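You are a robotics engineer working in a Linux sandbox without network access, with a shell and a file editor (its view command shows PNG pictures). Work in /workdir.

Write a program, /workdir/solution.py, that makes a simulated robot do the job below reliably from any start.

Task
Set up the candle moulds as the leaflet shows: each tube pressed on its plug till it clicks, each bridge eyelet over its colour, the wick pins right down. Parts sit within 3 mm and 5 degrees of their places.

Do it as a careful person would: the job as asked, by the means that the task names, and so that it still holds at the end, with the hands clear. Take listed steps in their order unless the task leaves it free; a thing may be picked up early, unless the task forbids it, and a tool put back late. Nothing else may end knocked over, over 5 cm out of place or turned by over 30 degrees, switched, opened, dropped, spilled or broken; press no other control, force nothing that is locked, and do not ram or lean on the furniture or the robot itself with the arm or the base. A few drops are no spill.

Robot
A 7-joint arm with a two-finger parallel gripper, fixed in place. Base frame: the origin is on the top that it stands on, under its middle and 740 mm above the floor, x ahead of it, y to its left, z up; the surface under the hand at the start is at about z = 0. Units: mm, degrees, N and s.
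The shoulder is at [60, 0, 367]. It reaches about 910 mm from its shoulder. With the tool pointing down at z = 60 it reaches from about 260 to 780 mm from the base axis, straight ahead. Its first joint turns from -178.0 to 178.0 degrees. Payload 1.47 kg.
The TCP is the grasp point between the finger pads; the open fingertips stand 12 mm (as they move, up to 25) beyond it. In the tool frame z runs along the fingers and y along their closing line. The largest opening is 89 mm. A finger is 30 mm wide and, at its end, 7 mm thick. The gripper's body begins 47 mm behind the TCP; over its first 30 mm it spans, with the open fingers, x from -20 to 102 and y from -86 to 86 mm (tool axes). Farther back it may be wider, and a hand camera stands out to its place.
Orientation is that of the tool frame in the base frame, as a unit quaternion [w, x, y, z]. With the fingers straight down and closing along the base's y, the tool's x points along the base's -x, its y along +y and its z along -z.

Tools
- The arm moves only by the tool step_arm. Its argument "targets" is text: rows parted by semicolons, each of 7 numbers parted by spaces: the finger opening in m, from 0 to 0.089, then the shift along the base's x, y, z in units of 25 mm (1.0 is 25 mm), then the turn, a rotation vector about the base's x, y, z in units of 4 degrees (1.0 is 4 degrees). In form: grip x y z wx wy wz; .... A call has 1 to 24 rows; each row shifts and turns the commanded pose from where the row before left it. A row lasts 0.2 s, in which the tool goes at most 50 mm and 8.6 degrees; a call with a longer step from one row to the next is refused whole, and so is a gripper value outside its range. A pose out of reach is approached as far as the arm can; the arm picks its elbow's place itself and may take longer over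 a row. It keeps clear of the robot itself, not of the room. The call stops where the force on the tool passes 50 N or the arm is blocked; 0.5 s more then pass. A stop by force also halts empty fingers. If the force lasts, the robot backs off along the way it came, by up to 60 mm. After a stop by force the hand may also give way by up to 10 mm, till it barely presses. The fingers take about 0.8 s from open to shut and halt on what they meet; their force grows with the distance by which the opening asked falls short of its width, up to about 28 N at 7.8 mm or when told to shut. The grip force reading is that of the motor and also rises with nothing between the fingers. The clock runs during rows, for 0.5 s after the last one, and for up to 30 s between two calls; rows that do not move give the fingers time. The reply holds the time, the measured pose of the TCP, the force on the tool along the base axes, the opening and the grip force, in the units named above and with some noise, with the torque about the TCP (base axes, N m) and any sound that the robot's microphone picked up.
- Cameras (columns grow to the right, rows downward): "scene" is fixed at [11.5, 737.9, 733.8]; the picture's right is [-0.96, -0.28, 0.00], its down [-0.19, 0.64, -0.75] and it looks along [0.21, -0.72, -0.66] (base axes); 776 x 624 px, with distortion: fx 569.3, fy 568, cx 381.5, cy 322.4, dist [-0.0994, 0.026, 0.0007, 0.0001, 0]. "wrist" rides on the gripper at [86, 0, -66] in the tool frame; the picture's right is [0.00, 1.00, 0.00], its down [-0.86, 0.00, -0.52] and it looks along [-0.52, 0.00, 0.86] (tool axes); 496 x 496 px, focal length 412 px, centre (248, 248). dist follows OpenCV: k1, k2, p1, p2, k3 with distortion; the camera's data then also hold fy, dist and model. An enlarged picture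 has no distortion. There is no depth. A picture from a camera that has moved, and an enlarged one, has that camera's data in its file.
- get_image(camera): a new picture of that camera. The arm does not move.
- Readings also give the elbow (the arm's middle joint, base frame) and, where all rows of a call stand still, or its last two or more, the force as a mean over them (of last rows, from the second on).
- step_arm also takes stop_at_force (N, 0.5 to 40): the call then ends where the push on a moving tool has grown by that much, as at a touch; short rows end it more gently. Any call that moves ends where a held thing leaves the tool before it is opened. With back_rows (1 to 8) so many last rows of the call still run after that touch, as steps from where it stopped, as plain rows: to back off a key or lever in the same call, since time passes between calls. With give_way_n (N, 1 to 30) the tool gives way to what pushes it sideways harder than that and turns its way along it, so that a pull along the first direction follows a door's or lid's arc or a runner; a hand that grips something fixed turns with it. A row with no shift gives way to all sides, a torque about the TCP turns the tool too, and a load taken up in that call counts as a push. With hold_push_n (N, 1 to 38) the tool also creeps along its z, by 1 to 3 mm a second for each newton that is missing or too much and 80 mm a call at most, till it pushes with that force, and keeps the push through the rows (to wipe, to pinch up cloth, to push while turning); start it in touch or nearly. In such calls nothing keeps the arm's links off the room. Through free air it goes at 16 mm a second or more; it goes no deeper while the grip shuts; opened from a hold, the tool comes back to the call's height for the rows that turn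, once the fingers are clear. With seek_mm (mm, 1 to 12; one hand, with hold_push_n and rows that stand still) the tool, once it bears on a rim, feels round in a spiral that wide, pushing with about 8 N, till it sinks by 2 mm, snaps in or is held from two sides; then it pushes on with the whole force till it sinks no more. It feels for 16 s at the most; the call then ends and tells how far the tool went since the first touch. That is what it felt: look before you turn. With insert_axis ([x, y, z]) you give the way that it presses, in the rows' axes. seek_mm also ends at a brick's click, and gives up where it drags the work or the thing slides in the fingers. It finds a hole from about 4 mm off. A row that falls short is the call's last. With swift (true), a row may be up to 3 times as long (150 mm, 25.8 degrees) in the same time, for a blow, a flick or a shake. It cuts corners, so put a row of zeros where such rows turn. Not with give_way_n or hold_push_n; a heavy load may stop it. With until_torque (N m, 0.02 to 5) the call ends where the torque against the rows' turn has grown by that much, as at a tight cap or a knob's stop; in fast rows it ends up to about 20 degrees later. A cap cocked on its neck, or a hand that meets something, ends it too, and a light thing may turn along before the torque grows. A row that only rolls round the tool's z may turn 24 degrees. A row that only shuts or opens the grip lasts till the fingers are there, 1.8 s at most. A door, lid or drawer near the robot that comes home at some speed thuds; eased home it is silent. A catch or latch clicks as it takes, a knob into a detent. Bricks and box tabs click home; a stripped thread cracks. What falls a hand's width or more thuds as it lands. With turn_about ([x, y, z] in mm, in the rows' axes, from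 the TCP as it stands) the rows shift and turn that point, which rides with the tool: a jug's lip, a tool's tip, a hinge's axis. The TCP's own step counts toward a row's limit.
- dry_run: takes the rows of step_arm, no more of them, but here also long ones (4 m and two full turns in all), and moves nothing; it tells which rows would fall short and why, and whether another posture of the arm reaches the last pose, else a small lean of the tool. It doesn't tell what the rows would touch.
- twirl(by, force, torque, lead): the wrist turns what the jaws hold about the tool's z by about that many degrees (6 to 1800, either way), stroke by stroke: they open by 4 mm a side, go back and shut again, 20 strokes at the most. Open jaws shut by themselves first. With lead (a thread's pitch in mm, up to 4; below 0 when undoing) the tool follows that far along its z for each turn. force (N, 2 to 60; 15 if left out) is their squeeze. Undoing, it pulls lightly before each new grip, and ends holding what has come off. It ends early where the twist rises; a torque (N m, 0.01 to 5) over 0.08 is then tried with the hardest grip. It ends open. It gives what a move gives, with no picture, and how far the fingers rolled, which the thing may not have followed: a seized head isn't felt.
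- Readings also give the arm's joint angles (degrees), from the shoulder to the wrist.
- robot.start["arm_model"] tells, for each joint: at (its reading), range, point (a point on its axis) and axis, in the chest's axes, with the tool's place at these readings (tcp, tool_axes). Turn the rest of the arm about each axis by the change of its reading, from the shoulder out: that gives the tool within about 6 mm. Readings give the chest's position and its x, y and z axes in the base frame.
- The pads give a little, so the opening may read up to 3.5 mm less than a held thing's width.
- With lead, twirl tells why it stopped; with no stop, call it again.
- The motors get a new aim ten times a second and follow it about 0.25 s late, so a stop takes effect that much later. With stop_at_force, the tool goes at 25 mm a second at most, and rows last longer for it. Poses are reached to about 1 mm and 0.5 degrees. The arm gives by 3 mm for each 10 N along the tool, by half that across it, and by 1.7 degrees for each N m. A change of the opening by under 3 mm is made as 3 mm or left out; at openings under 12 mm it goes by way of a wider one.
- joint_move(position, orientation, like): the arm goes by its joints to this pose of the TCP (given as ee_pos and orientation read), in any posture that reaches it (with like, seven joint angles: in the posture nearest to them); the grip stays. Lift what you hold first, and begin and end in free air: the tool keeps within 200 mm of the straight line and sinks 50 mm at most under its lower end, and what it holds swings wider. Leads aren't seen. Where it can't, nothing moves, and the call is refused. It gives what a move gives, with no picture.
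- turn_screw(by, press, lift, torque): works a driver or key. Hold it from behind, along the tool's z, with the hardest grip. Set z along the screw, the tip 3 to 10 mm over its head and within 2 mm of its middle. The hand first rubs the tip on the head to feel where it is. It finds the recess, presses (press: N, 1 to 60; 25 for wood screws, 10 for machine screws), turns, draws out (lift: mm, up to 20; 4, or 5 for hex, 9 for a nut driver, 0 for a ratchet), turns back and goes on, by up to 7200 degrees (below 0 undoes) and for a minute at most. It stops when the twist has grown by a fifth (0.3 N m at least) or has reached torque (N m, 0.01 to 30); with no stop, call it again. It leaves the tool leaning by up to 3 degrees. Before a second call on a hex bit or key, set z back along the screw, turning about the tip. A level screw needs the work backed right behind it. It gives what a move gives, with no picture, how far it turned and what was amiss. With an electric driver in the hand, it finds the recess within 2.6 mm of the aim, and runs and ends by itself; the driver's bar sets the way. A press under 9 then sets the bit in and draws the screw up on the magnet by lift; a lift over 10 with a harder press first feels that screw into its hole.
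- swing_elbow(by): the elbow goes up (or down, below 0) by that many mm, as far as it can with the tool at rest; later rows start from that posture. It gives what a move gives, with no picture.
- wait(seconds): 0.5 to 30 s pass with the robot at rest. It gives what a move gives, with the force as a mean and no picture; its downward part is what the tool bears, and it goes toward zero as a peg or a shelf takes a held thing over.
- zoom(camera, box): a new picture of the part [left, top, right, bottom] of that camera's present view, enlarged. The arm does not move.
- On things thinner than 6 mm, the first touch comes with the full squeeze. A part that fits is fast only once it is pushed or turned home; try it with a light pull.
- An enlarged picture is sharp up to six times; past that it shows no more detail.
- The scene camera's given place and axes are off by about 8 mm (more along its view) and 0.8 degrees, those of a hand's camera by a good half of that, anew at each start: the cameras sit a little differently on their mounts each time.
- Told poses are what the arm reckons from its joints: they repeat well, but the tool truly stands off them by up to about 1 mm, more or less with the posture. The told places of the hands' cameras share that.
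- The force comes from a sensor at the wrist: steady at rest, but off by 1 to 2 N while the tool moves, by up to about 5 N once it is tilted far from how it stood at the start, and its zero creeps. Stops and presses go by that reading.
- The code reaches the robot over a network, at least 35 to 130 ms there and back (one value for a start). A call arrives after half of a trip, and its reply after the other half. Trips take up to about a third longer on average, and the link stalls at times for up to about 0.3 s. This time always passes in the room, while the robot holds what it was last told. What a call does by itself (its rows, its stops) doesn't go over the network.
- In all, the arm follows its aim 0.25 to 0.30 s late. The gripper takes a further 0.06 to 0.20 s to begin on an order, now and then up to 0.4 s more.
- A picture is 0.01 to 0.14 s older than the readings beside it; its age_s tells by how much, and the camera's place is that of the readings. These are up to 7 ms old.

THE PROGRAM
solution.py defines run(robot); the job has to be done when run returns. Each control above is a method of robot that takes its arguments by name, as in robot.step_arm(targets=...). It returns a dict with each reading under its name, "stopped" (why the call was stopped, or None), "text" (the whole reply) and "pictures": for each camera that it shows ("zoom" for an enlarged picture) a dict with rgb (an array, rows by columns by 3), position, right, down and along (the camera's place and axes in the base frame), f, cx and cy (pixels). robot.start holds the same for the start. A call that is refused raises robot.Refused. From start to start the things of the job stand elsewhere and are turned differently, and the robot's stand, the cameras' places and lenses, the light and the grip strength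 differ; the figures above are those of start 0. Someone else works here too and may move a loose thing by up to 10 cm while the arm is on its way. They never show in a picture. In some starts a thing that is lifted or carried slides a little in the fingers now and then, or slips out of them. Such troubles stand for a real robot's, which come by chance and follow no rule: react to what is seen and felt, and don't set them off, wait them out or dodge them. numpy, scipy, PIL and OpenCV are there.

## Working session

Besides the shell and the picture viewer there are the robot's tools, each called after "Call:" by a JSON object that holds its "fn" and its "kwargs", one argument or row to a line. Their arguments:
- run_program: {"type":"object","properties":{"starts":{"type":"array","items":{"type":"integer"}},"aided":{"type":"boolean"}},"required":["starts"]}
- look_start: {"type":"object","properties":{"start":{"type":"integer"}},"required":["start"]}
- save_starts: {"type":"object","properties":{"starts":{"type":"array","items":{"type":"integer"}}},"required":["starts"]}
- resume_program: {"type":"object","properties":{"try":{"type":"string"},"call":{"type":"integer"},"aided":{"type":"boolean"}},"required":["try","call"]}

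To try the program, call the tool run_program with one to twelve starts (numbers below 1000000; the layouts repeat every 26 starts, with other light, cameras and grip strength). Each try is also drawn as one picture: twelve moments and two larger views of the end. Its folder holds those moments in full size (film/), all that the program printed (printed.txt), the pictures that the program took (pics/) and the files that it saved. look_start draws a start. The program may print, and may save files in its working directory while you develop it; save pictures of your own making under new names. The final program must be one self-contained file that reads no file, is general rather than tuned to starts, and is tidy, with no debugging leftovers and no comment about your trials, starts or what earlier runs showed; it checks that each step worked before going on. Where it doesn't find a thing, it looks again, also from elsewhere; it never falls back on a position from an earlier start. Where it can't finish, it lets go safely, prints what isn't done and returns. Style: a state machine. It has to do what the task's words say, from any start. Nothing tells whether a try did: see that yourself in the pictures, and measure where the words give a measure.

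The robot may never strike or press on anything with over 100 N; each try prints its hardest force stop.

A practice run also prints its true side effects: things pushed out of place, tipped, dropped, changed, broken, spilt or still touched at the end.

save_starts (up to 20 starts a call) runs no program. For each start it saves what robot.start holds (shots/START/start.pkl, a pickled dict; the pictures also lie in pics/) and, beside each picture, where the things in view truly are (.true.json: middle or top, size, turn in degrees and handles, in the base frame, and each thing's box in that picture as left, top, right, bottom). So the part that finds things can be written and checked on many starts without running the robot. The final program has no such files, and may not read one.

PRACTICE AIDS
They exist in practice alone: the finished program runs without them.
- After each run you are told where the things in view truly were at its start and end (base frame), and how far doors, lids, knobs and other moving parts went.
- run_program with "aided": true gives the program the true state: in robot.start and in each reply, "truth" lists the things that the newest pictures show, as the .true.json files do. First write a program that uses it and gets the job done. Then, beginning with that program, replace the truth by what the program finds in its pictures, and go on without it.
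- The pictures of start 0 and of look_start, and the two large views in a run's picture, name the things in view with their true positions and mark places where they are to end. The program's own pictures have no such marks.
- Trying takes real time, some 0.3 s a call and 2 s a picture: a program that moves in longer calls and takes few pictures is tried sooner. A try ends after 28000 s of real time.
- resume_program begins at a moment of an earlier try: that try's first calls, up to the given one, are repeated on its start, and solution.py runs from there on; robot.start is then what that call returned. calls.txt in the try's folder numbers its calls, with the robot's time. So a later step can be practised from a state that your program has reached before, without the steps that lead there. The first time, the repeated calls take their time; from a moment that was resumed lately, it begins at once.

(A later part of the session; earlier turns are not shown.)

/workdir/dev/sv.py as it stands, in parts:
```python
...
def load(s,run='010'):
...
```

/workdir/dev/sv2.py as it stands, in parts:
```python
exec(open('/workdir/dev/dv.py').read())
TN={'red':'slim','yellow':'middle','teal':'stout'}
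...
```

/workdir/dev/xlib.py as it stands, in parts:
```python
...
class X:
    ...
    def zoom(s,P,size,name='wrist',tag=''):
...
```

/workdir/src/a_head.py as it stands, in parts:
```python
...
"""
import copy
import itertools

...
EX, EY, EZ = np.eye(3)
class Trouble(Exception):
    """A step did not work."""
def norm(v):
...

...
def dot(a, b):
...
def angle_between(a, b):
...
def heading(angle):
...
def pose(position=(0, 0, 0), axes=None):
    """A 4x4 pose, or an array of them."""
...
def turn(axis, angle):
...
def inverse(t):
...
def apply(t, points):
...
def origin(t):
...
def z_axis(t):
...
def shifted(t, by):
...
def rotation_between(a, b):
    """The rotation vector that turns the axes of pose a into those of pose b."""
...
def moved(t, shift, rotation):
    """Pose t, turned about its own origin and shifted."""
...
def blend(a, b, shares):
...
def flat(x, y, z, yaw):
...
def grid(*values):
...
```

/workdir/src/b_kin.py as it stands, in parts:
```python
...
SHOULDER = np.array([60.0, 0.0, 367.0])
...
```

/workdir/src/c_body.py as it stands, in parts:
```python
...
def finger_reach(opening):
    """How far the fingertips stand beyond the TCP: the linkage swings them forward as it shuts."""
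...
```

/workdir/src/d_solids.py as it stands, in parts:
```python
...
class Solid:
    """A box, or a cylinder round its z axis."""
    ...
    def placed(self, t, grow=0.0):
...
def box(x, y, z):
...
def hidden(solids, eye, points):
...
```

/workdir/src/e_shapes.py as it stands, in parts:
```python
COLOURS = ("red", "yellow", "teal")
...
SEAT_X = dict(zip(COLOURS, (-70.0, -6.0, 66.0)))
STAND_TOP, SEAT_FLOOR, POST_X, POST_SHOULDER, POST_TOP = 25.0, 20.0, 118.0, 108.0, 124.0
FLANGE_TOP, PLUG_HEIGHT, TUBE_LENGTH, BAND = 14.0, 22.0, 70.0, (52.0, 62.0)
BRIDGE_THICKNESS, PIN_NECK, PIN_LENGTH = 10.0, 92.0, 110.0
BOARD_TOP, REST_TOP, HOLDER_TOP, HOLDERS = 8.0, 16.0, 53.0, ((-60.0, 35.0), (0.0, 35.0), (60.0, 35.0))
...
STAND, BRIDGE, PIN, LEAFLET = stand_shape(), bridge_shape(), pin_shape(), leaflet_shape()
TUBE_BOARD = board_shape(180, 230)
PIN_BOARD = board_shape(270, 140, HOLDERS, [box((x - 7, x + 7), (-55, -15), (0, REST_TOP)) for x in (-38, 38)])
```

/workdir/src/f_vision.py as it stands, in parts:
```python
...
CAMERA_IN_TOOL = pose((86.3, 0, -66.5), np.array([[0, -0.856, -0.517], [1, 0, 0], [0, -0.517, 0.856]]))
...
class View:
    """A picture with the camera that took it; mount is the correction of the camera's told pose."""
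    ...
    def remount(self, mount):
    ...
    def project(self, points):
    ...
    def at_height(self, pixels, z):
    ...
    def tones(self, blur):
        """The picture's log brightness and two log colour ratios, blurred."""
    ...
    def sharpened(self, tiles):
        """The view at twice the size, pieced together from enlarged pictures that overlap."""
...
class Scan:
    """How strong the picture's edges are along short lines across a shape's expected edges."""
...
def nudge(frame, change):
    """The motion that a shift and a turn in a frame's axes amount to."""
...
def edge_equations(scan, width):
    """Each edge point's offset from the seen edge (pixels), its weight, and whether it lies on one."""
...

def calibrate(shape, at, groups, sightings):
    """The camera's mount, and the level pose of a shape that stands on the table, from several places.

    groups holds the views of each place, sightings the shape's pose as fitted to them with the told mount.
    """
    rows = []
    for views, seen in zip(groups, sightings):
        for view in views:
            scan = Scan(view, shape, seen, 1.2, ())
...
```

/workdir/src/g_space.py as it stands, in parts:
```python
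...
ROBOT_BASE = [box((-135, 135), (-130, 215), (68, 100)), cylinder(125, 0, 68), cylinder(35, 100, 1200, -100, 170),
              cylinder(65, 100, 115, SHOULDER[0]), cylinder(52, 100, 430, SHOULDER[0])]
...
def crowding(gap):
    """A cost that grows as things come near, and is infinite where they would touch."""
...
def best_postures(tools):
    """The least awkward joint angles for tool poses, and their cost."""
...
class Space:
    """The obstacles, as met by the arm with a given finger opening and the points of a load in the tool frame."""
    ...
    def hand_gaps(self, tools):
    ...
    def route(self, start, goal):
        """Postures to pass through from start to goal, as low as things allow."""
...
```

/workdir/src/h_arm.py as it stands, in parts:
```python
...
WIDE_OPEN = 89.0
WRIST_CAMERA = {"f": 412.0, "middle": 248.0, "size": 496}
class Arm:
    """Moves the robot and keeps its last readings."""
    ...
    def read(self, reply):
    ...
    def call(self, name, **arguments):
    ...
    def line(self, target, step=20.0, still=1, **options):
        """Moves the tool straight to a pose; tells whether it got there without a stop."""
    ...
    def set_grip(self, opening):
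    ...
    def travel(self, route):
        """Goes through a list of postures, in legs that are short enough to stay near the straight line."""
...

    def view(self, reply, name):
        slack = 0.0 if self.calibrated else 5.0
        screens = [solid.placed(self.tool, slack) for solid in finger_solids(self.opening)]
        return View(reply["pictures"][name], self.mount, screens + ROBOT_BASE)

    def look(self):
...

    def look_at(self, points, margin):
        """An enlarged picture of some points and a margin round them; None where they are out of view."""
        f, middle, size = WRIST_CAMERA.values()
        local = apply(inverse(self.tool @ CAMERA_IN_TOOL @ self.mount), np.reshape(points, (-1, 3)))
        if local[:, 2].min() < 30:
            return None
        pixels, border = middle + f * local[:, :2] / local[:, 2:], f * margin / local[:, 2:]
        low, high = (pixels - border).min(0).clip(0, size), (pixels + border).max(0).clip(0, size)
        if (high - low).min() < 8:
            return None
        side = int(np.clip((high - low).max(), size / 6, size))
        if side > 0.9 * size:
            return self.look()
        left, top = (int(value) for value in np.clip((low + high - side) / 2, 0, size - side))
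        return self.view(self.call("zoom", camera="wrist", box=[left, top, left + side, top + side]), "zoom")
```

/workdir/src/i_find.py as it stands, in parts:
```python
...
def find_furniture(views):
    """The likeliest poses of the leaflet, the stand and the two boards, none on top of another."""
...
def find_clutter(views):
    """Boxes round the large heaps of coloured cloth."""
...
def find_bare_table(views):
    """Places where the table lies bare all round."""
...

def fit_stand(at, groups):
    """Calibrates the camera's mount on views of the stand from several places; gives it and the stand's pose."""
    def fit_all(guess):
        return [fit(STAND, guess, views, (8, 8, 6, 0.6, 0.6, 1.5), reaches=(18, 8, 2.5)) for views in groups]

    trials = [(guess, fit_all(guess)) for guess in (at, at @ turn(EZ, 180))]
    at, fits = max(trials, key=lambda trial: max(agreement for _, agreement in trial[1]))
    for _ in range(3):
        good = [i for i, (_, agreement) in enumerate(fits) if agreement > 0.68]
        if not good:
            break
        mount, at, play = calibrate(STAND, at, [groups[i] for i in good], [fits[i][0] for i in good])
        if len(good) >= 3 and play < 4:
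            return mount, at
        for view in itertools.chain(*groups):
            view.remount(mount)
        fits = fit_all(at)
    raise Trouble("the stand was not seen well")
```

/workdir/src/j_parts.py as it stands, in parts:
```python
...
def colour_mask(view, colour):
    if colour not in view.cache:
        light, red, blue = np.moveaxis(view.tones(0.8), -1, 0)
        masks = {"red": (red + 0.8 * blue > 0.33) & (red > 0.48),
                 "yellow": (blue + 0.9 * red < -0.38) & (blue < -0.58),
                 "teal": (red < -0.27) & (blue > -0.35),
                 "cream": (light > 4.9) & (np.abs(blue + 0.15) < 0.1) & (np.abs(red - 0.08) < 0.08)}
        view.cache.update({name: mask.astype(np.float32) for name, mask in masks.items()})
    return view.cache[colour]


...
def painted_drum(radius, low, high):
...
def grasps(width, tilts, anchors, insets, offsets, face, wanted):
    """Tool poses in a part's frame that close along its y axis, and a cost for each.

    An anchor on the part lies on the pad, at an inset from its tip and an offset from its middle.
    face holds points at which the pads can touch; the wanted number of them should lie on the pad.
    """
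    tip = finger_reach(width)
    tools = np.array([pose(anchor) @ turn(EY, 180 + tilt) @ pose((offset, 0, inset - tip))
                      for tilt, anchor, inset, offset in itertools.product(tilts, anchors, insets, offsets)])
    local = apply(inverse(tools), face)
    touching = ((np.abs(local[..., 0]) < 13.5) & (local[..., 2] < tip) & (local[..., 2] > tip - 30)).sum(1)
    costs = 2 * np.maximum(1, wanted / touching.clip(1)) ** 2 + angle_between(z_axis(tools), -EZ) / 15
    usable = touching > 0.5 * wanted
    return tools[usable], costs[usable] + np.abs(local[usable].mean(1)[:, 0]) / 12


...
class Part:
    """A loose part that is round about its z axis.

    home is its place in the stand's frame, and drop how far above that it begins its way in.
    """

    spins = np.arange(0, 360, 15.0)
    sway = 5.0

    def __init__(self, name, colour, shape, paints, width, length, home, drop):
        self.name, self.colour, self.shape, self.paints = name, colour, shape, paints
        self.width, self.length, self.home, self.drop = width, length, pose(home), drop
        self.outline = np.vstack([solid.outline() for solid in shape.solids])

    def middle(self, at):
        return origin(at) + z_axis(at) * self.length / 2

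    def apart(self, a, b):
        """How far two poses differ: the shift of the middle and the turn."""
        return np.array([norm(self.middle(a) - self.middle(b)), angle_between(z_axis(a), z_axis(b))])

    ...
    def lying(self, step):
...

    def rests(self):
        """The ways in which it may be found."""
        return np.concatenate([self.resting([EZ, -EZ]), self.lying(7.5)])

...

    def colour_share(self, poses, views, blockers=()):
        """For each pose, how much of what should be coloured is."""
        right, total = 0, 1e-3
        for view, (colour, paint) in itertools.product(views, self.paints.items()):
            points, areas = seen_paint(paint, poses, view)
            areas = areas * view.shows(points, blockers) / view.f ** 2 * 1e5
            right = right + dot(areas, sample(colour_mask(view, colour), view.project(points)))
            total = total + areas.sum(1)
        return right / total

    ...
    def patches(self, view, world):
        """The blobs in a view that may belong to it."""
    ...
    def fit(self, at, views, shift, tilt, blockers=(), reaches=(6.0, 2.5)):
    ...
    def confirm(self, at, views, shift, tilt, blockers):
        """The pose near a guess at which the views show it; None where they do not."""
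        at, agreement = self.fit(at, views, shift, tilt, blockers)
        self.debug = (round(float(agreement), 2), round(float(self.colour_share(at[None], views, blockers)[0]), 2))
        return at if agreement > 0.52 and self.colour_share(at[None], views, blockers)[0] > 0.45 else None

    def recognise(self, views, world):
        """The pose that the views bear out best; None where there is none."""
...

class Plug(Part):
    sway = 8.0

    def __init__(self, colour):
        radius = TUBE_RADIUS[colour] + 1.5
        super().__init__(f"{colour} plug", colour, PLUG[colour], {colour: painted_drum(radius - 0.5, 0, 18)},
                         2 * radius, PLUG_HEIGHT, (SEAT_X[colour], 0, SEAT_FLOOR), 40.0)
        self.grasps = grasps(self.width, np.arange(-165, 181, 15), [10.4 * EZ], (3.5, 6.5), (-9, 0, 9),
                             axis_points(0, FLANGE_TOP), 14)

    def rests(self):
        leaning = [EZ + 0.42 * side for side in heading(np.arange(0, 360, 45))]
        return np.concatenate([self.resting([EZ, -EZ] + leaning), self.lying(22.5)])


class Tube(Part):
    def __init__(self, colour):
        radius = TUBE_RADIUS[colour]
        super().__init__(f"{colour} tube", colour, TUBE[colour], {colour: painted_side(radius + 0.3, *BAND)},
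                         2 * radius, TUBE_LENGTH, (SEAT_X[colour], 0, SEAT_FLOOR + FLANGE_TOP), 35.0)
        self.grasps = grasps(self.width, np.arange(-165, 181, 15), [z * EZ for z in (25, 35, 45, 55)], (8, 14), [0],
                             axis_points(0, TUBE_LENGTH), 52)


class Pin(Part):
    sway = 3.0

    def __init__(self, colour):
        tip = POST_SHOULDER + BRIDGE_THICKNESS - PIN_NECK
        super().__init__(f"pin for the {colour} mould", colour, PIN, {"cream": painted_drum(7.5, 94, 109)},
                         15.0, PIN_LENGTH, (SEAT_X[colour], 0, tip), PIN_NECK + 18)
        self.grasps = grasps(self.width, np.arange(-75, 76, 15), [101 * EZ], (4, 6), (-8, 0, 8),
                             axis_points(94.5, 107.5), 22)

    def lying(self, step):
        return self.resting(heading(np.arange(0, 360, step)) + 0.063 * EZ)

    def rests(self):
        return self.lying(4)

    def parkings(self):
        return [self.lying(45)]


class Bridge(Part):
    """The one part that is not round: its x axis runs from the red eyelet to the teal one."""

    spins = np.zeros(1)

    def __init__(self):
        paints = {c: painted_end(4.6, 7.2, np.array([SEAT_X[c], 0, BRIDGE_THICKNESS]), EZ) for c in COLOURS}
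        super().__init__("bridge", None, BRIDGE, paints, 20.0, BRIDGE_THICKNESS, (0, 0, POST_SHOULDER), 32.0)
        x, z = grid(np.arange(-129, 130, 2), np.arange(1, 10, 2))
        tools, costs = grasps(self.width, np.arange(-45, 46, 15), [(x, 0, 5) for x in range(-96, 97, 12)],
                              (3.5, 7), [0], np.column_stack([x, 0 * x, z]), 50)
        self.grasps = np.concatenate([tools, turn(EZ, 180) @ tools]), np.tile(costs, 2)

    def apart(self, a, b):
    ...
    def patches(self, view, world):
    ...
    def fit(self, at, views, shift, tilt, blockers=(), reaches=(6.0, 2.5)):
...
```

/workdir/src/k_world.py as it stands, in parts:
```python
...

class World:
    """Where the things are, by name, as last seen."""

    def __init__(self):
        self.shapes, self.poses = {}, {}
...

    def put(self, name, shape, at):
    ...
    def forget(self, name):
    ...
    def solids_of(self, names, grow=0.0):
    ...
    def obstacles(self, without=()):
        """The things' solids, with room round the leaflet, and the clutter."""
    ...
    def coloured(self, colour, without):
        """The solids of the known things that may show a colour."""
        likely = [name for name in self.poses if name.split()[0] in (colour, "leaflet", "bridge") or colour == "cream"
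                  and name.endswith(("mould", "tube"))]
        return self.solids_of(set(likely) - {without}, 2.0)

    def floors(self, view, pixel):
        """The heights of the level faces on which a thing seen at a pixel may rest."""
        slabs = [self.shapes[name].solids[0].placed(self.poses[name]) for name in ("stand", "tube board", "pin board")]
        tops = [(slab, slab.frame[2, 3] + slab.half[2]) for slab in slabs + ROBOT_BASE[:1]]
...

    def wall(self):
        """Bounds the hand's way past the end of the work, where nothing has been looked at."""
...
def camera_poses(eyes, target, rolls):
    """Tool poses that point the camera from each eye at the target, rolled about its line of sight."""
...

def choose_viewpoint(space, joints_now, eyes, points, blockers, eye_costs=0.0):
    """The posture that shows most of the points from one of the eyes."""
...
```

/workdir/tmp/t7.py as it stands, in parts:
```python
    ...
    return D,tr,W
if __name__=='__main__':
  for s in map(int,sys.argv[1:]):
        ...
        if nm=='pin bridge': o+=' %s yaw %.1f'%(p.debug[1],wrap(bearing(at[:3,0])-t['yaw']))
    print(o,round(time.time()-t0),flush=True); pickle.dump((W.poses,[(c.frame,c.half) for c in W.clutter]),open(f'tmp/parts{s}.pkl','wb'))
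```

```bash
cd /workdir
python - <<'E'
s=open('src/j_parts.py').read()
s=s.replace('''        light, red, blue = np.moveaxis(view.tones(0.8), -1, 0)
''','''        _, red, blue = np.moveaxis(view.tones(0.8), -1, 0)
''').replace('''(blue > -0.35),
                 "cream": (light > 4.9) & (np.abs(blue + 0.15) < 0.1) & (np.abs(red - 0.08) < 0.08)}''','''(blue > -0.35)}''')
s=s.replace('''    home is its place in the stand's frame, and drop how far above that it begins its way in.
    """

    spins = np.arange(0, 360, 15.0)
    sway = 5.0

    def __init__(self, name, colour, shape, paints, width, length, home, drop):
        self.name, self.colour, self.shape, self.paints = name, colour, shape, paints
        self.width, self.length, self.home, self.drop = width, length, pose(home), drop
''','''    home is its place in the stand's frame. On its way there it may first touch at the height entry above it,
    and it is in once it is no higher than slack. sway is how far a guess at its tilt may be off.
    """

    spins = np.arange(0, 360, 15.0)
    sway, touch = 5.0, 5.0

    def __init__(self, name, colour, shape, paints, width, length, home):
        self.name, self.colour, self.shape, self.paints = name, colour, shape, paints
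        self.width, self.length, self.home = width, length, pose(home)
''')
s=s.replace('''class Plug(Part):
    sway = 8.0
''','''class Plug(Part):
    sway, entry, slack, hover = 8.0, STAND_TOP - SEAT_FLOOR, 2.8, 40.0
''').replace("SEAT_FLOOR), 40.0)","SEAT_FLOOR))")
s=s.replace('''class Tube(Part):
''','''class Tube(Part):
    entry, slack, hover = PLUG_HEIGHT - FLANGE_TOP, 4.0, 40.0

''').replace("SEAT_FLOOR + FLANGE_TOP), 35.0)","SEAT_FLOOR + FLANGE_TOP))")
s=s.replace('''    sway = 3.0

''','''    sway, touch, entry, slack, hover = 3.0, 4.0, PIN_NECK, 20.0, PIN_NECK + 22

''').replace('''{"cream": painted_drum(7.5, 94, 109)},
                         15.0, PIN_LENGTH, (SEAT_X[colour], 0, tip), PIN_NECK + 18)''','''{}, 15.0, PIN_LENGTH, (SEAT_X[colour], 0, tip))''')
s=s.replace('''    def rests(self):
        return self.lying(4)
''','''    def colour_share(self, poses, views, blockers=()):
        return np.ones(len(poses))

    def guesses(self, views, world):
        return []
''')
s=s.replace('''    spins = np.zeros(1)
''','''    spins = np.zeros(1)
    entry, slack, hover = POST_TOP - POST_SHOULDER, 3.5, 40.0
''').replace("POST_SHOULDER), 32.0)","POST_SHOULDER))")
s=s.replace('''        self.debug = (round(float(agreement), 2), round(float(self.colour_share(at[None], views, blockers)[0]), 2))
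''','').replace("blockers)[0] > 0.45","blockers)[0] > 0.35")
open('src/j_parts.py','w').write(s)

s=open('src/k_world.py').read()
s=s.replace('''        likely = [name for name in self.poses if name.split()[0] in (colour, "leaflet", "bridge") or colour == "cream"
                  and name.endswith(("mould", "tube"))]
        return self.solids_of(set(likely) - {without}, 2.0)''','''        likely = {name for name in self.poses if name.split()[0] in (colour, "leaflet", "bridge")}
        return self.solids_of(likely - {without}, 2.0)''')
i=s.index('def choose_viewpoint')
s=s[:i]+'''def choose_viewpoint(space, joints_now, eyes, points, blockers, eye_costs=0.0, earlier=()):
    """The posture that shows most of the points from one of the eyes, unlike the earlier camera poses."""
    rolls, target = np.arange(0, 360, 20.0), points.mean(0)
    tools = camera_poses(eyes, target, rolls)
    cameras = tools @ CAMERA_IN_TOOL
    unseen = hidden(ROBOT_BASE + blockers, eyes[:, None], points)
    local = apply(inverse(cameras), points)
    slopes = local[..., :2] / local[..., 2:]
    unseen = (np.repeat(unseen, len(rolls), 0) | (np.abs(slopes).max(-1) > 0.57)
              | ((slopes[..., 1] > 0.18) & (np.abs(slopes[..., 0]) > 0.3)))
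    joints, costs = space.rate(tools)
    costs += 25 * unseen.mean(1) + np.repeat(eye_costs + np.zeros(len(eyes)), len(rolls))
    costs += crowding(space.hand_gaps(tools) / 3) + np.nan_to_num(norm(joints - joints_now)) / 150
    for camera in earlier:
        costs += np.maximum(0, 50 - angle_between(z_axis(cameras), z_axis(camera))) / 4
        costs += np.maximum(0, 45 - angle_between(cameras[:, 2, :3], camera[2, :3])) / 8
    if not np.isfinite(costs.min()):
        raise Trouble("there is no place to look from")
    return joints[costs.argmin()]


def patch(at, half_x, half_y, z):
    """Points spread over a level rectangle."""
    x, y = grid(np.linspace(-half_x, half_x, 5), np.linspace(-half_y, half_y, 5))
    return apply(at, np.column_stack([x, y, np.full(len(x), z)]))
'''
open('src/k_world.py','w').write(s)

s=open('src/h_arm.py').read()
s=s.replace('''    def view(self, reply, name):''','''    def rest(self, seconds):
        self.read(self.call("wait", seconds=seconds))

    def settle(self, target):
        """Goes to a pose, and makes up for what the arm falls short of it."""
        self.line(target, still=2)
        for _ in range(3):
            shift, rotation = origin(target) - origin(self.tool), rotation_between(self.tool, target)
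            if norm(shift) > 6 or norm(rotation) > 3 or self.stopped:
                raise Trouble("the arm did not reach its pose")
            if norm(shift) < 0.45 and norm(rotation) < 0.2:
                break
            self.line(moved(self.aim, 0.8 * shift, 0.8 * rotation), still=2)

    def holds(self, width):
        return self.squeeze > 8 and -4.5 < self.opening - width < 2.5

    def view(self, reply, name):''')
s=s.replace('''    def look_at(self, points, margin):''','''    def zoom(self, left, top, side):
        return self.view(self.call("zoom", camera="wrist", box=[left, top, left + side, top + side]), "zoom")

    def look_sharp(self):
        whole = self.look()
        side = int(whole.size[0]) // 2 + 12
        corners = itertools.product((0, int(whole.size[0]) - side), repeat=2)
        return whole.sharpened([self.zoom(left, top, side) for left, top in corners])

    def look_at(self, points, margin):''')
i=s.index('        """An enlarged picture of some points')
s=s[:i]+'''        """A picture of some points and a margin round them, enlarged as far as they allow."""
        f, middle, size = WRIST_CAMERA.values()
        local = apply(inverse(self.tool @ CAMERA_IN_TOOL @ self.mount), np.reshape(points, (-1, 3)))
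        depth = local[:, 2:].clip(20)
        pixels, border = middle + f * local[:, :2] / depth, f * margin / depth
        low, high = (pixels - border).min(0).clip(0, size), (pixels + border).max(0).clip(0, size)
        side = int(np.clip((high - low).max(), size / 6, size))
        if side > 0.75 * size:
            return self.look_sharp()
        return self.zoom(*(int(value) for value in np.clip((low + high - side) / 2, 0, size - side)), side)
'''
open('src/h_arm.py','w').write(s)
E
cat > src/l_plan.py <<'E'


# ---------------------------------------------------------------- choosing how to take and place a part

BACK_OFF, PICK_ROOM, RELEASE_ROOM = 70.0, 16.0, 11.0


def offset(tools, rise=0.0, back=0.0):
    """Tool poses raised, and drawn back along the fingers."""
    return shifted(tools, rise * EZ) @ pose((0, 0, -back))


class Planner:
    """Rates tool poses by the room round the hand and by the arm's posture, and shuns those that failed."""

    def __init__(self, world):
        self.world, self.failed = world, []

    def rate(self, tools, stages):
        """stages lists what must be free near each pose: a space, with the tool's rise and its way back."""
        costs = np.where(z_axis(tools)[..., 2] < -0.05, 0.0, np.inf)
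        for space, rise, back in stages:
            live = np.isfinite(costs)
            costs[live] = np.maximum(costs[live], crowding(space.hand_gaps(offset(tools[live], rise, back))))
        for space, rise, back in (stages[0], stages[-1]):
            live = np.isfinite(costs)
            if live.any():
                costs[live] += space.rate(offset(tools[live], rise, back))[1] / 2
        for tool in self.failed:
            change = norm(origin(tools) - origin(tool)) / 40 + norm(tools[..., :3, :3] - tool[:3, :3]).max(-1) / 0.4
            costs += 25 * np.exp(-change ** 2)
        return costs

    def taking(self, part, tools):
        shut = Space(self.world.obstacles([part.name]), part.width)
        wide = Space(self.world.obstacles(), part.width + PICK_ROOM)
        return self.rate(tools, [(shut, 0, 0)] + [(wide, 0, back) for back in (0, 20, 45, BACK_OFF)])

    def placing(self, part, tools):
        solids = self.world.obstacles([part.name])
        shut, wide = Space(solids, part.width), Space(solids, part.width + RELEASE_ROOM)
        return self.rate(tools, [(shut, 0, 0)] + [(wide, 0, back) for back in (0, 25, 55)]
                         + [(shut, share * part.hover, 0) for share in (0.5, 1)])

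    def grasp(self, part, goals):
        """The cost of the best way to bring a part to one of some poses, and the grasp, in the part's frame."""
        holds, costs = part.grasps
        spun = turn(EZ, part.spins)[:, None] @ holds
        taking = self.taking(part, self.world.poses[part.name] @ spun)
        costs = costs + taking.min(0)
        best = np.argsort(costs)[:max(20, 400 // len(goals))]
        best = best[np.isfinite(costs[best])]
        if len(best) == 0:
            return np.inf, None
        totals = costs[best] + self.placing(part, goals[:, None, None] @ spun[:, best]).min((0, 1))
        chosen = best[totals.argmin()]
        return totals.min(), spun[taking[:, chosen].argmin(), chosen]

    def place(self, part, held, goals, tool_now):
        """The best of some poses, spun about the part's axis, for a part as it is held; None where none will do."""
        poses = (goals[:, None] @ turn(EZ, part.spins)).reshape(-1, 4, 4)
        tools = poses @ inverse(held)
        costs = self.placing(part, tools) + np.minimum(1.5, norm(tools[:, :3, :3] - tool_now[:3, :3]).max(-1) * 4)
        return poses[costs.argmin()] if np.isfinite(costs.min()) else None

    def press(self, part, opening):
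        """The tool pose that lays the fingertips on top of a part."""
        tilts = np.arange(-45, 46, 15)
        top = self.world.poses[part.name] @ pose(part.length * EZ)
        holds = turn(EY, 180 + tilts) @ pose(np.outer(np.sign(tilts), 11 * EX) - finger_reach(opening) * EZ)
        tools = pose(origin(top)) @ turn(EZ, part.spins)[:, None] @ holds
        space = Space(self.world.obstacles([part.name]), opening)
        costs = self.rate(tools, [(space, rise, 0) for rise in (-2, 15, 40)]) + np.abs(tilts) / 2
        if not np.isfinite(costs.min()):
            raise Trouble(f"the {part.name} cannot be reached for pressing")
        return tools[np.unravel_index(costs.argmin(), costs.shape)]

    def way_out(self, space, tool, rise):
        """Shifts that lift a held part clear, going sideways first where something hangs over it."""
        ways = [[rise * EZ]] + [[7 * EZ, length * side, (rise - 7) * EZ] for length in (15, 30, 50, 80, 120)
                                for side in heading(np.arange(0, 360, 22.5))]
        at_start = space.hand_gaps(offset(tool[None], 4))[0].clip(0.5, 12)

        def cost(way):
            corners = np.cumsum(way, 0)
            path = np.vstack([np.linspace(a, b, int(norm(b - a) / 6) + 2) for a, b in zip([4 * EZ, *corners], corners)])
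            tools = shifted(tool, path)
            squeeze = (1 - space.hand_gaps(tools) / at_start).clip(0).max()
            return 30 * squeeze ** 2 + norm(np.array(way)).sum() / 30 + best_postures(tools[-1:])[1].clip(0, 20)[0] / 4

        return min(ways, key=cost)

    def spots(self, part, near):
        """Bare places on the table where a part could be set aside."""
        spots, room = self.world.bare_spots, max(part.width, part.length, norm(part.outline).max()) + 30
        free = np.min([solid.distance(spots + 10 * EZ) for solid in self.world.obstacles([part.name]) + ROBOT_BASE], 0)
        costs = np.abs(norm(spots - SHOULDER * EX) - 400) + norm(spots - near) / 2 + 20 * np.maximum(0, room - free)
        return spots[np.argsort(costs)[:9:3]]
E
cat > src/m_job.py <<'E'


# ---------------------------------------------------------------- the job

SURVEY_BEARINGS = (-85, -42, 0, 42, 85)
MOST_SETBACKS = 7


class Job:
    """A state machine: each state is a method that does one thing, checks it and returns the next state."""

    def __init__(self, robot):
        self.arm, self.world = Arm(robot), World()
        self.planner = Planner(self.world)
        self.plugs, self.tubes, self.pins = ({c: kind(c) for c in COLOURS} for kind in (Plug, Tube, Pin))
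        self.bridge = Bridge()
        self.steps = [list(self.plugs.values()), list(self.tubes.values()), [self.bridge], list(self.pins.values())]
        self.parts = list(itertools.chain(*self.steps))
        self.done, self.last_seen, self.setbacks = set(), {}, collections.Counter()
        self.part = self.grasp = self.held = self.goals = self.goal = None
        self.parking, self.ready = False, False

    def run(self):
        state = self.survey
        while state is not None:
            try:
                state = state()
            except Trouble as trouble:
                state = self.recover(trouble)

    # ------------------------------------------------------------ moving and looking

    def space(self):
        if self.held is None:
            return Space(self.world.obstacles(), self.arm.grip)
        return Space(self.world.obstacles(), self.part.width, apply(self.held, self.part.outline))

    def go(self, joints):
        self.arm.travel(self.space().route(self.arm.joints, joints))
        self.arm.rest(1.0)

    def go_to(self, tool):
        """Brings the tool to a pose: straight where that is near and free, else by the joints."""
        arm, space = self.arm, self.space()
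        path_gaps = space.hand_gaps(blend(arm.tool, tool, np.linspace(0, 1, 9)))
        if (norm(origin(tool) - origin(arm.tool)) > 40 or norm(rotation_between(arm.tool, tool)) > 20
                or (path_gaps < np.minimum(path_gaps[[0, -1]].min(0) - 1, 8)).any()):
            joints, cost = space.rate(tool[None])
            if not np.isfinite(cost[0]):
                raise Trouble("a pose is out of the arm's reach")
            self.go(joints[0])
        arm.settle(tool)

    def tour(self, points, distances, earlier=()):
        """Sharp views of some points from different sides."""
        views = list(earlier)
        lean, side, farther = grid((15, 27, 38), np.arange(0, 360, 20), (1.0, 1.3))
        directions = heading(side) * np.sin(np.radians(lean))[:, None] + np.cos(np.radians(lean))[:, None] * EZ
        for distance in distances:
            eyes = points.mean(0) + distance * farther[:, None] * directions
            self.go(choose_viewpoint(self.space(), self.arm.joints, eyes, points, self.world.solids_of(["leaflet"]),
                                     (38 - lean) / 8 + (farther - 1) * 8, [view.pose for view in views]))
            views.append(self.arm.look_sharp())
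        return views

    def look_round(self):
        """Turns the camera, from high up, to one part of the table after another."""
        foot = SHOULDER * EX
        for side in SURVEY_BEARINGS[::-1] if self.arm.joints[0] > 0 else SURVEY_BEARINGS:
            eyes = foot + np.array([[440], [500]]) * heading(0.27 * side) + 620 * EZ
            points = patch(pose(foot) @ turn(EZ, side) @ pose(430 * EX), 220, 220, 0)
            self.go(choose_viewpoint(self.space(), self.arm.joints, eyes, points, []))
            yield side

    def note(self, part, at):
        self.world.put(part.name, part.shape, at)
        self.last_seen[part] = part.middle(at)

    def missing(self):
        return [part for part in self.parts if part.name not in self.world.poses]

    def find(self, parts, views):
        for part in parts:
            at = part.recognise(views, self.world)
            if at is not None:
                self.note(part, at)

    def see(self, part, at, shift, tilt):
        """Looks from where the hand is whether a part lies near a pose; gives its pose or None."""
        view = self.arm.look_at(apply(at, part.outline), 8)
        return part.confirm(at, [view], shift, tilt, self.world.solids([part.name]))

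    def home(self, part):
        """A part's place: a tube's is on its plug and a pin's under its eyelet, as those were last seen."""
        at = self.world.poses["stand"] @ part.home
        if isinstance(part, Tube):
            guide = self.world.poses[self.plugs[part.colour].name] @ pose(PLUG_HEIGHT * EZ)
        elif isinstance(part, Pin):
            guide = self.world.poses[self.bridge.name] @ pose((SEAT_X[part.colour], 0, BRIDGE_THICKNESS))
        else:
            return at
        return shifted(at, (origin(guide) - origin(at)) * [1, 1, 0])

    def is_home(self, part, at):
        return (part.apart(at, self.world.poses["stand"] @ part.home) < (3.5, 5)).all()

    # ------------------------------------------------------------ states: finding things

    def survey(self):
        """Finds the stand, the two boards, the leaflet and whatever else is in the way."""
        self.arm.shift(max(0, 420 - self.arm.tool[2, 3]) * EZ, step=40)
        views = [self.arm.look() for _ in self.look_round()]
        found = find_furniture(views)
        for name, shape in FURNITURE.items():
            self.world.put(name, shape, found[shape][0])
        self.world.clutter = find_clutter(views) + [self.world.wall(), UNSEEN_PARTS]
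        self.world.bare_spots = find_bare_table(views)
        return self.calibrate

    def calibrate(self):
        """Measures the stand, and how the camera sits on the hand."""
        points, views = patch(self.world.poses["stand"], 125, 35, 40), []
        for distances in ((310, 310, 310, 250), (330, 270)):
            views = self.tour(points, distances, views)
            found = fit_stand(self.world.poses["stand"], views)
            if found is not None:
                self.arm.mount, self.world.poses["stand"] = found
                self.arm.calibrated = True
                return self.take_stock
        raise Trouble("the stand was not seen well")

    def take_stock(self):
        """Finds the parts on and round the two boards."""
        poses = self.world.poses
        tours = {"pin board": ((125, 45, 40), (340, 340)), "tube board": ((105, 125, 25), (360, 360, 360))}
        for name, (area, distances) in tours.items():
            views = self.tour(patch(poses[name], *area), distances)
            poses[name], _ = fit(FURNITURE[name], poses[name], views, (6, 6, 0, 0, 0, 2), reaches=(14, 6, 2.5))
            if name == "pin board":
                self.find_pins(views)
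            self.find(self.missing(), views)
        self.world.clutter.remove(UNSEEN_PARTS)
        self.ready = True
        return self.choose

    def find_pins(self, views):
        """Looks into the holders, with the pin board either way round."""
        def in_holders(board):
            holders = [solid.placed(board) for solid in PIN_BOARD.solids]
            found = {pin: pin.confirm(board @ pose((x, y, BOARD_TOP)), views, 1.5, 2, holders)
                     for pin, (x, y) in zip(self.pins.values(), HOLDERS)}
            return board, {pin: at for pin, at in found.items() if at is not None}

        boards = self.world.poses["pin board"] @ turn(EZ, [0, 180])
        self.world.poses["pin board"], found = max(map(in_holders, boards), key=lambda trial: len(trial[1]))
        for pin, at in found.items():
            self.note(pin, at)

    def search(self):
        """Looks for a part where it was last seen, and then wherever a view from high up hints at it."""
        part = self.part

        def places():
            if part in self.last_seen:
                yield self.last_seen[part]
            hints = []
            for _ in self.look_round():
                view = self.arm.look_sharp()
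                hints += [view.at_height(middle, 25) for _, middle in part.patches(view, self.world)]
            start = self.last_seen.get(part, origin(self.world.poses["tube board"]))
            yield from spread_out(sorted(hints, key=lambda place: norm(place - start)), 70)[:5]

        self.arm.set_grip(WIDE_OPEN)
        for place in places():
            views = self.tour(patch(pose(place * [1, 1, 0]), 100, 100, 25), (360, 360, 360))
            self.find(self.missing(), views)
            if part.name in self.world.poses:
                return self.choose
        raise Trouble(f"the {part.name} was not found")

    # ------------------------------------------------------------ states: moving a part

    def choose(self):
        """Takes up the easiest part of the first step that is not done."""
        left = next(filter(None, ([part for part in step if part not in self.done] for step in self.steps)), None)
        if left is None:
            return self.review
        for self.part in left:
            if self.part in self.missing():
                return self.search
            if self.is_home(self.part, self.world.poses[self.part.name]):
                return self.finish_part
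        plans = {part: self.planner.grasp(part, self.home(part)[None]) for part in left}
        self.part = min(left, key=lambda part: plans[part][0])
        cost, self.grasp = plans[self.part]
        self.goals, self.parking = self.home(self.part)[None], False
        return self.reach if np.isfinite(cost) else self.choose_parking

    def parkings(self, near):
        spots = self.planner.spots(self.part, near)
        return [shifted(rests[None], spots[:, None]).reshape(-1, 4, 4) for rests in self.part.parkings()]

    def choose_parking(self):
        """Plans to set a part aside, where it can be taken in a better way."""
        for goals in self.parkings(self.last_seen[self.part]):
            cost, self.grasp = self.planner.grasp(self.part, goals)
            if np.isfinite(cost):
                self.goals, self.parking = goals, True
                return self.reach
        self.world.forget(self.part.name)
        raise Trouble(f"the {self.part.name} cannot be taken where it lies")

    def reach(self):
        """Brings the open hand near the part, and makes sure that it still lies there."""
        part, at = self.part, self.world.poses[self.part.name]
        self.go_to(offset(at @ self.grasp, back=BACK_OFF))
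        self.arm.set_grip(part.width + PICK_ROOM)
        seen = self.see(part, at, 1.2, 2.5)
        if seen is None:
            self.world.forget(part.name)
            raise Trouble(f"the {part.name} is not where it was")
        self.note(part, seen)
        return self.take if (part.apart(at, seen) < (3, 5)).all() else self.choose

    def take(self):
        """Grips the part and lifts it clear."""
        arm, part, at = self.arm, self.part, self.world.poses[self.part.name]
        tool = at @ self.grasp
        self.planner.failed.append(tool)
        arm.settle(offset(tool, back=BACK_OFF))
        self.world.forget(part.name)
        if not arm.line(offset(arm.aim, back=-BACK_OFF), step=5, stop_at_force=5):
            raise Trouble(f"the hand met something on its way to the {part.name}")
        arm.settle(tool)
        arm.set_grip(part.width - 12)
        if not arm.holds(part.width):
            raise Trouble(f"the fingers did not get the {part.name}")
        self.held = inverse(arm.tool) @ at
        self.planner.failed.pop()
        rise = max(45, self.goals[0, 2, 3] + part.hover - at[2, 3])
        for shift in self.planner.way_out(self.space(), arm.tool, rise):
            if not arm.shift(shift, step=12):
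                raise Trouble(f"the {part.name} did not come up freely")
        return self.carry

    def carry(self):
        """Brings the part over its place, and measures how it sits in the fingers."""
        arm, part = self.arm, self.part
        self.goal = self.planner.place(part, self.held, self.goals, arm.tool)
        if self.goal is None:
            return self.choose_other_place
        self.go_to(offset(self.goal @ inverse(self.held), part.hover))
        at = arm.tool @ self.held
        views, pads = [arm.look_at(apply(at, part.outline), 10)], offset(arm.tool, back=8 - finger_reach(part.width))
        for spread, reaches in (((2, 0.4, 2, 0.7, 3, 0.5), (5, 2.5)), ((6, 0.4, 6, 0.7, 14, 0.5), (18, 8, 2.5))):
            seen, agreement = fit(part.shape, at, views, spread, pads, reaches=reaches)
            if agreement > 0.55:
                self.held = inverse(arm.tool) @ seen
                return self.put if (part.apart(at, seen) < (4, 5)).all() else self.carry
        raise Trouble(f"the {part.name} was not seen well in the fingers")

    def choose_other_place(self):
        """Finds a place to set aside a part that cannot be put home as it is held."""
        for goals in self.parkings(origin(self.arm.tool)):
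            if self.planner.place(self.part, self.held, goals, self.arm.tool) is not None:
                self.goals, self.parking = goals, True
                return self.carry
        raise Trouble(f"there is no place to set the {self.part.name} down")

    def put(self):
        """Lowers the part till it touches, and feels round for its seat where it touches too early."""
        arm, part = self.arm, self.part
        tool = self.goal @ inverse(self.held)
        arm.settle(offset(tool, part.hover))
        for miss in [0 * EX, *(1.6 * heading(np.array([0, 180, 60, 240, 120, 300])))]:
            arm.settle(offset(shifted(tool, miss), part.entry + 4))
            arm.shift(-(part.entry + 7) * EZ, step=1.5 if part.entry < 50 else 3, stop_at_force=part.touch)
            if not arm.holds(part.width):
                raise Trouble(f"the {part.name} slipped out")
            if self.parking or arm.tool[2, 3] - tool[2, 3] < part.slack:
                return self.let_go
        arm.shift((part.hover - part.entry) * EZ)
        raise Trouble(f"the {part.name} did not go in")

    def let_go(self):
        """Opens the fingers, draws back and looks where the part stands."""
        arm, part = self.arm, self.part
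        at, self.held = arm.tool @ self.held, None
        self.note(part, at)
        arm.set_grip(part.width + RELEASE_ROOM)
        arm.line(offset(arm.aim, back=55), step=10)
        seen = self.see(part, at if self.parking else self.goal, 1.5, 2.5)
        if seen is None:
            self.world.forget(part.name)
            raise Trouble(f"the {part.name} did not stay where it was put")
        self.note(part, seen)
        if self.parking or not self.is_home(part, seen):
            raise Trouble(f"the {part.name} has to be taken again")
        return self.finish_part

    def finish_part(self):
        """Presses a tube on till it clicks and a pin right down."""
        part = self.part
        if isinstance(part, Tube):
            if not self.press(part.width - 8, (20, 30, 40)):
                raise Trouble(f"the {part.name} did not click")
        elif isinstance(part, Pin):
            self.press(0, (8,))
        self.done.add(part)
        return self.choose

    def press(self, opening, forces):
        """Presses on top of the part with the fingertips, harder and harder; tells whether it clicked."""
        arm = self.arm
        tool = self.planner.press(self.part, opening)
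        arm.set_grip(opening)
        self.go_to(offset(tool, 25))
        arm.settle(offset(tool, 5))
        arm.sounds, start = "", arm.aim
        for force in forces:
            arm.line(offset(start, -12 - 0.4 * force), step=1.0, stop_at_force=force)
            arm.line(start)
            if "snap" in arm.sounds:
                break
        arm.shift(35 * EZ)
        return "snap" in arm.sounds

    # ------------------------------------------------------------ states: ending, and trouble

    def review(self):
        """Looks the finished work over from two sides, with the hand well clear."""
        self.arm.set_grip(WIDE_OPEN)
        views = self.tour(patch(self.world.poses["stand"], 125, 30, 90), (320, 320))
        for part in [*self.tubes.values(), self.bridge, *self.pins.values()]:
            seen = part.confirm(self.world.poses[part.name], views, 1.5, 2, self.world.solids([part.name]))
            if seen is None or not self.is_home(part, seen):
                print("review", part.name)
        print("The candle moulds are set up.")
        return None

    def recover(self, trouble):
        """Gets the hand free after a step that did not work, and goes on unless that keeps happening."""
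        print(f"Setback: {trouble}")
        self.setbacks[self.part] += 1
        if self.setbacks[self.part] > (MOST_SETBACKS if self.ready else 2):
            return self.give_up
        return self.get_free if self.ready else self.survey

    def get_free(self):
        arm = self.arm
        if self.held is not None and arm.holds(self.part.width):
            arm.line(offset(arm.tool, 15), step=8)
            return self.carry
        if self.held is not None:
            self.last_seen[self.part], self.held = origin(arm.tool @ self.held), None
        if arm.grip < self.part.width:
            arm.set_grip(self.part.width + RELEASE_ROOM)
        arm.line(offset(arm.tool, back=50), step=10)
        return self.choose

    def give_up(self):
        """Sets down what is held, raises the hand and tells what is left undone."""
        print("Not done:", ", ".join(part.name for part in self.parts if part not in self.done))
        return None


def run(robot):
    Job(robot).run()
E
python - <<'E'
s=open('/workdir/src/a_head.py').read()
s=s.replace("import copy\n","import collections\nimport copy\n")
s+='''

def spread_out(points, distance):
    """The points that are not within a distance of an earlier one."""
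    kept = []
    for point in points:
        if all(norm(point - other) > distance for other in kept):
            kept.append(point)
    return kept
'''
open('/workdir/src/a_head.py','w').write(s)
s=open('/workdir/src/k_world.py').read()
s=s.replace('''class World:''','''FURNITURE = {"stand": STAND, "tube board": TUBE_BOARD, "pin board": PIN_BOARD, "leaflet": LEAFLET}
UNSEEN_PARTS = box((-1500, 1500), (-1500, 1500), (0, 125))


class World:''')
open('/workdir/src/k_world.py','w').write(s)
s=open('/workdir/src/i_find.py').read()
i=s.index('def fit_stand')
s=s[:i]+'''def fit_stand(at, views):
    """The camera's mount and the stand's pose, from views of it; None where too few of them agree."""
    def fit_all(guess):
        return [fit(STAND, guess, [view], (8, 8, 6, 0.6, 0.6, 1.5), reaches=(18, 8, 2.5)) for view in views]

    trials = [(guess, fit_all(guess)) for guess in (at, at @ turn(EZ, 180))]
    at, fits = max(trials, key=lambda trial: max(agreement for _, agreement in trial[1]))
    for _ in range(3):
        good = [(view, seen) for view, (seen, agreement) in zip(views, fits) if agreement > 0.66]
        if not good:
            break
        mount, at, play = calibrate(STAND, at, good)
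        if len(good) >= 4 and play < 4:
            return mount, at
        for view in views:
            view.remount(mount)
        fits = fit_all(at)
    return None
'''
open('/workdir/src/i_find.py','w').write(s)
s=open('/workdir/src/f_vision.py').read()
i=s.index('def calibrate')
s=s[:i]+'''def calibrate(shape, at, sightings):
    """The camera's mount and the pose of a shape that stands level on the table, and how much play they leave.

    sightings holds views from different places, each with the shape's pose as fitted to it alone.
    """
    rows = []
    for view, seen in sightings:
        scan = Scan(view, shape, seen, 1.2, ())
        offsets, weights, _ = edge_equations(scan, 0.2)
        rows.append((view, scan.own, scan.pixels + offsets[:, None] * scan.normals, scan.normals, np.sqrt(weights / 6)))
    spread = np.array([4, 4, 6, 0.6, 0.6, 0.6, 50, 50, 10] + [0.3, 0.3, 0.3, 0.04, 0.04, 0.04] * len(rows))

    def unpack(x):
        return nudge(np.eye(4), x[:6]), at @ flat(x[6], x[7], 0, x[8])

    def misses(x):
        mount, place = unpack(x)
        out = [x / spread]
        for (view, own, pixels, normals, weights), play in zip(rows, x[9:].reshape(-1, 6)):
            view.remount(mount @ nudge(np.eye(4), play))
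            out.append(dot(view.project(apply(place, own)) - pixels, normals) * weights)
        return np.concatenate(out)

    x = np.zeros(len(spread))
    for _ in range(3):
        now = misses(x)
        slopes = np.stack([misses(x + 1e-3 * step) - now for step in np.eye(len(x))], -1) / 1e-3
        x -= np.linalg.lstsq(slopes, now, rcond=None)[0]
    return *unpack(x), np.abs(x[9:] / spread[9:]).max()
'''
open('/workdir/src/f_vision.py','w').write(s)
E
cat > tmp/t11.py <<'E'
exec(open('/workdir/dev/dv.py').read())
def world(s):
    P,C=pickle.load(open(f'tmp/parts{s}.pkl','rb')); J=Job.__new__(Job); W=J.world=World(); J.planner=Planner(W)
    J.plugs,J.tubes,J.pins=({c:k(c) for c in COLOURS} for k in (Plug,Tube,Pin)); J.bridge=Bridge()
    J.steps=[list(J.plugs.values()),list(J.tubes.values()),[J.bridge],list(J.pins.values())]; J.parts=sum(J.steps,[])
    for n,sh in FURNITURE.items(): W.put(n,sh,P[n])
    for p in J.parts:
        if p.name in P: W.put(p.name,p.shape,P[p.name])
    for p,(x,y) in zip(J.pins.values(),HOLDERS): W.put(p.name,PIN,P['pin board']@pose((x,y,8)))
    W.clutter=[Solid(f,h,False) for f,h in C]
    return J
def simulate(J):
    W=J.world; o=''
    for step in J.steps:
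        left=list(step)
        while left:
            plans={p:J.planner.grasp(p,J.home(p)[None]) for p in left}; p=min(left,key=lambda p:plans[p][0]); left.remove(p); c,g=plans[p]
            if np.isfinite(c):
                T=W.poses[p.name]@g; goal=J.planner.place(p,inverse(g),J.home(p)[None],T); W.forget(p.name)
                way=J.planner.way_out(Space(W.obstacles(),p.width,apply(inverse(g),p.outline)),T,max(45,goal[2,3]+p.hover-(T@inverse(g))[2,3]))
                o+=' %s%.0f/%.0f'%(p.name[0]+p.name.split()[-1][0],c,angle_between(z_axis(g),-EZ))+('>%d'%norm(way[1]) if len(way)>1 else '')+('@%d'%g[0,3] if p is J.bridge else '')
            else: o+=' %s:INF'%p.name
            W.put(p.name,p.shape,J.home(p))
            if isinstance(p,(Tube,Pin)):
                a=angle_between(z_axis(J.planner.press(p,p.width-8 if isinstance(p,Tube) else 0)),-EZ)
                if a>1: o+='(press %d)'%a
    return o
if __name__=='__main__':
  for s in map(int,sys.argv[1:]):
    t=time.time(); print(s,simulate(world(s)),round(time.time()-t),flush=True)
E
python tmp/t11.py 0 2 3 5 10 12 > tmp/o1 & cd /workdir; python tmp/t11.py 13 14 16 21 23 25 > tmp/o2; wait; cat tmp/o1 tmp/o2
```

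```text
0  tp19/0 yp19/0 rp20/0 yt4/15 tt10/45 rt21/75 bb18/15>14@101 pm10/0 pm12/15 pm12/15 10
2  rp19/0 yp19/0 tp20/0 rt4/15 yt5/15 tt6/30 bb20/15@17 pm12/0 pm12/15 pm12/15 13
3  rp17/0 yp18/0 tp20/0 yt3/0 tt3/0 rt16/75 bb18/15>50@-89 pm12/15 pm13/15 pm13/15 11
5  tp19/0 yp20/0 rp22/0 tt7/30 yt21/45 rt23/75 bb19/0@96 pm10/0 pm11/0 pm12/15 9
10  tp17/0 yp17/0 rp20/0 tt3/0 rt4/15 yt9/75 bb17/15@101 pm8/0 pm10/0 pm12/15 11
12  rp17/0 yp19/0 tp19/0 tt9/75 yt10/75 rt19/60 bb20/15>50@101 pm12/0 pm12/15 pm13/15 9
13  tp17/0 rp18/0 yp18/0 yt4/15 tt16/75 rt34/75 bb15/15@-89 pm7/0 pm8/0 pm12/15 9
14  tp20/0 yp21/0 rp45/0 tt9/45 yt13/45 rt22/75 bb19/15@101 pm11/0 pm12/0 pm12/0 9
16  rp19/0 yp19/0 tp19/0 yt10/60 rt19/75 tt29/75>15 bb20/15>50@17 pm12/0 pm12/0 pm12/15 9
21  rp17/0 yp17/0 tp18/0 rt3/0 yt10/60 tt11/45 bb17/15>29@-89 pm12/15 pm13/0 pm13/0 10
23  tp21/0 yp22/0 rp25/0 yt5/15>15 rt21/75 tt22/60 bb18/0@96 pm9/0 pm11/0 pm11/0 10
25  tp17/0 yp17/0 rp19/0 yt12/75 rt15/75 teal tube:INF bb18/15@89 pm12/0 pm13/0 pm13/0 8
```

```bash
cd /workdir && df -h . | tail -1; du -sh runs; ls runs/012_start0 runs/012_start0/pics | head -24; head -c 600 runs/012_start0/calls.txt; python - <<'E'
s=open('/workdir/src/l_plan.py').read()
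s=s.replace('''        for tool in self.failed:''','''        costs += (angle_between(z_axis(tools), -EZ) / 35) ** 2
        for tool in self.failed:''')
open('/workdir/src/l_plan.py','w').write(s)
s=open('/workdir/src/j_parts.py').read()
s=s.replace('''    costs = 2 * np.maximum(1, wanted / touching.clip(1)) ** 2 + angle_between(z_axis(tools), -EZ) / 15
    usable = touching > 0.5 * wanted
    return tools[usable], costs[usable] + np.abs(local[usable].mean(1)[:, 0]) / 12
''','''    costs = (2 * np.maximum(1, wanted / touching.clip(1)) ** 2 + np.abs(local.mean(1)[:, 0]) / 6
             + angle_between(z_axis(tools), -EZ).clip(0, 30) / 10)
    return tools[touching > 0.5 * wanted], costs[touching > 0.5 * wanted]
''')
open('/workdir/src/j_parts.py','w').write(s)
E
python tmp/t11.py 0 3 5 12 > tmp/o1 & cd /workdir; python tmp/t11.py 13 14 16 21 > tmp/o2; wait; cat tmp/o1 tmp/o2
```

```text
/dev/vda        252G  3.0G   79G   4% /
1.5G	runs
runs/012_start0:
calls.txt
film
film.png
pics
printed.txt
solution.py
survey.pkl

runs/012_start0/pics:
000_scene.json
000_scene.png
000_wrist.json
000_wrist.png
003_wrist.json
003_wrist.png
006_wrist.json
006_wrist.png
008_wrist.json
008_wrist.png
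010_wrist.json
010_wrist.png
013_wrist.json
013_wrist.png
1 1.6 s step_arm
2 4.7 s joint_move
3 4.7 s get_image
4 5.8 s joint_move
5 5.9 s get_image
6 7.6 s joint_move
7 7.7 s get_image
8 9.8 s joint_move
9 9.8 s get_image
10 11.1 s joint_move
11 11.2 s get_image
12 18.5 s joint_move
13 18.5 s get_image
14 18.6 s zoom
15 18.6 s zoom
16 18.7 s zoom
17 18.8 s zoom
18 20.9 s joint_move
19 21.0 s get_image
20 21.0 s zoom
21 21.1 s zoom
22 21.1 s zoom
23 21.2 s zoom
24 24.1 s joint_move
25 26.7 s joint_move
26 26.8 s get_image
27 26.8 s zoom
28 26.9 s zoom
29 26.9 s zoom
30 27.0 s zoom
31 28.6 s joint_move
32 30.7 s joint_move
33 30.8 s get_image
34 30.9 0  tp19/0 yp19/0 rp21/0 yt5/15 tt14/45 rt25/75 bb21/15@17 pm10/0 pm12/0 pm14/15 10
3  rp17/0 yp18/0 tp21/0 yt3/0 tt3/0 rt19/75 bb26/15>50@-89 pm13/0 pm13/0 pm14/0 11
5  tp19/0 yp20/0 rp22/0 tt10/45 yt25/45 rt27/75 bb24/15@17 pm10/0 pm11/0 pm13/0 9
12  rp17/0 yp19/0 tp19/0 tt12/75 yt12/75 rt23/60 bb23/15>120@17 pm12/0 pm13/0 pm13/0 10
13  tp17/0 yp18/0 rp19/0 yt5/15 tt19/75 rt38/75 bb23/15@-89 pm7/0 pm9/0 pm13/15 9
14  tp20/0 yp21/0 rp46/0 tt13/45 yt16/45 rt27/75 bb22/15@17 pm11/0 pm12/0 pm12/0 9
16  yp19/0 tp19/0 rp20/0 yt12/60 rt22/60 tt34/75>15 bb22/15>50@17 pm12/0 pm12/0 pm13/0 9
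21  rp17/0 yp17/0 tp19/0 rt3/0 yt13/60 tt14/45 bb25/15>29@-89 pm13/0 pm13/0 pm13/0 9
```

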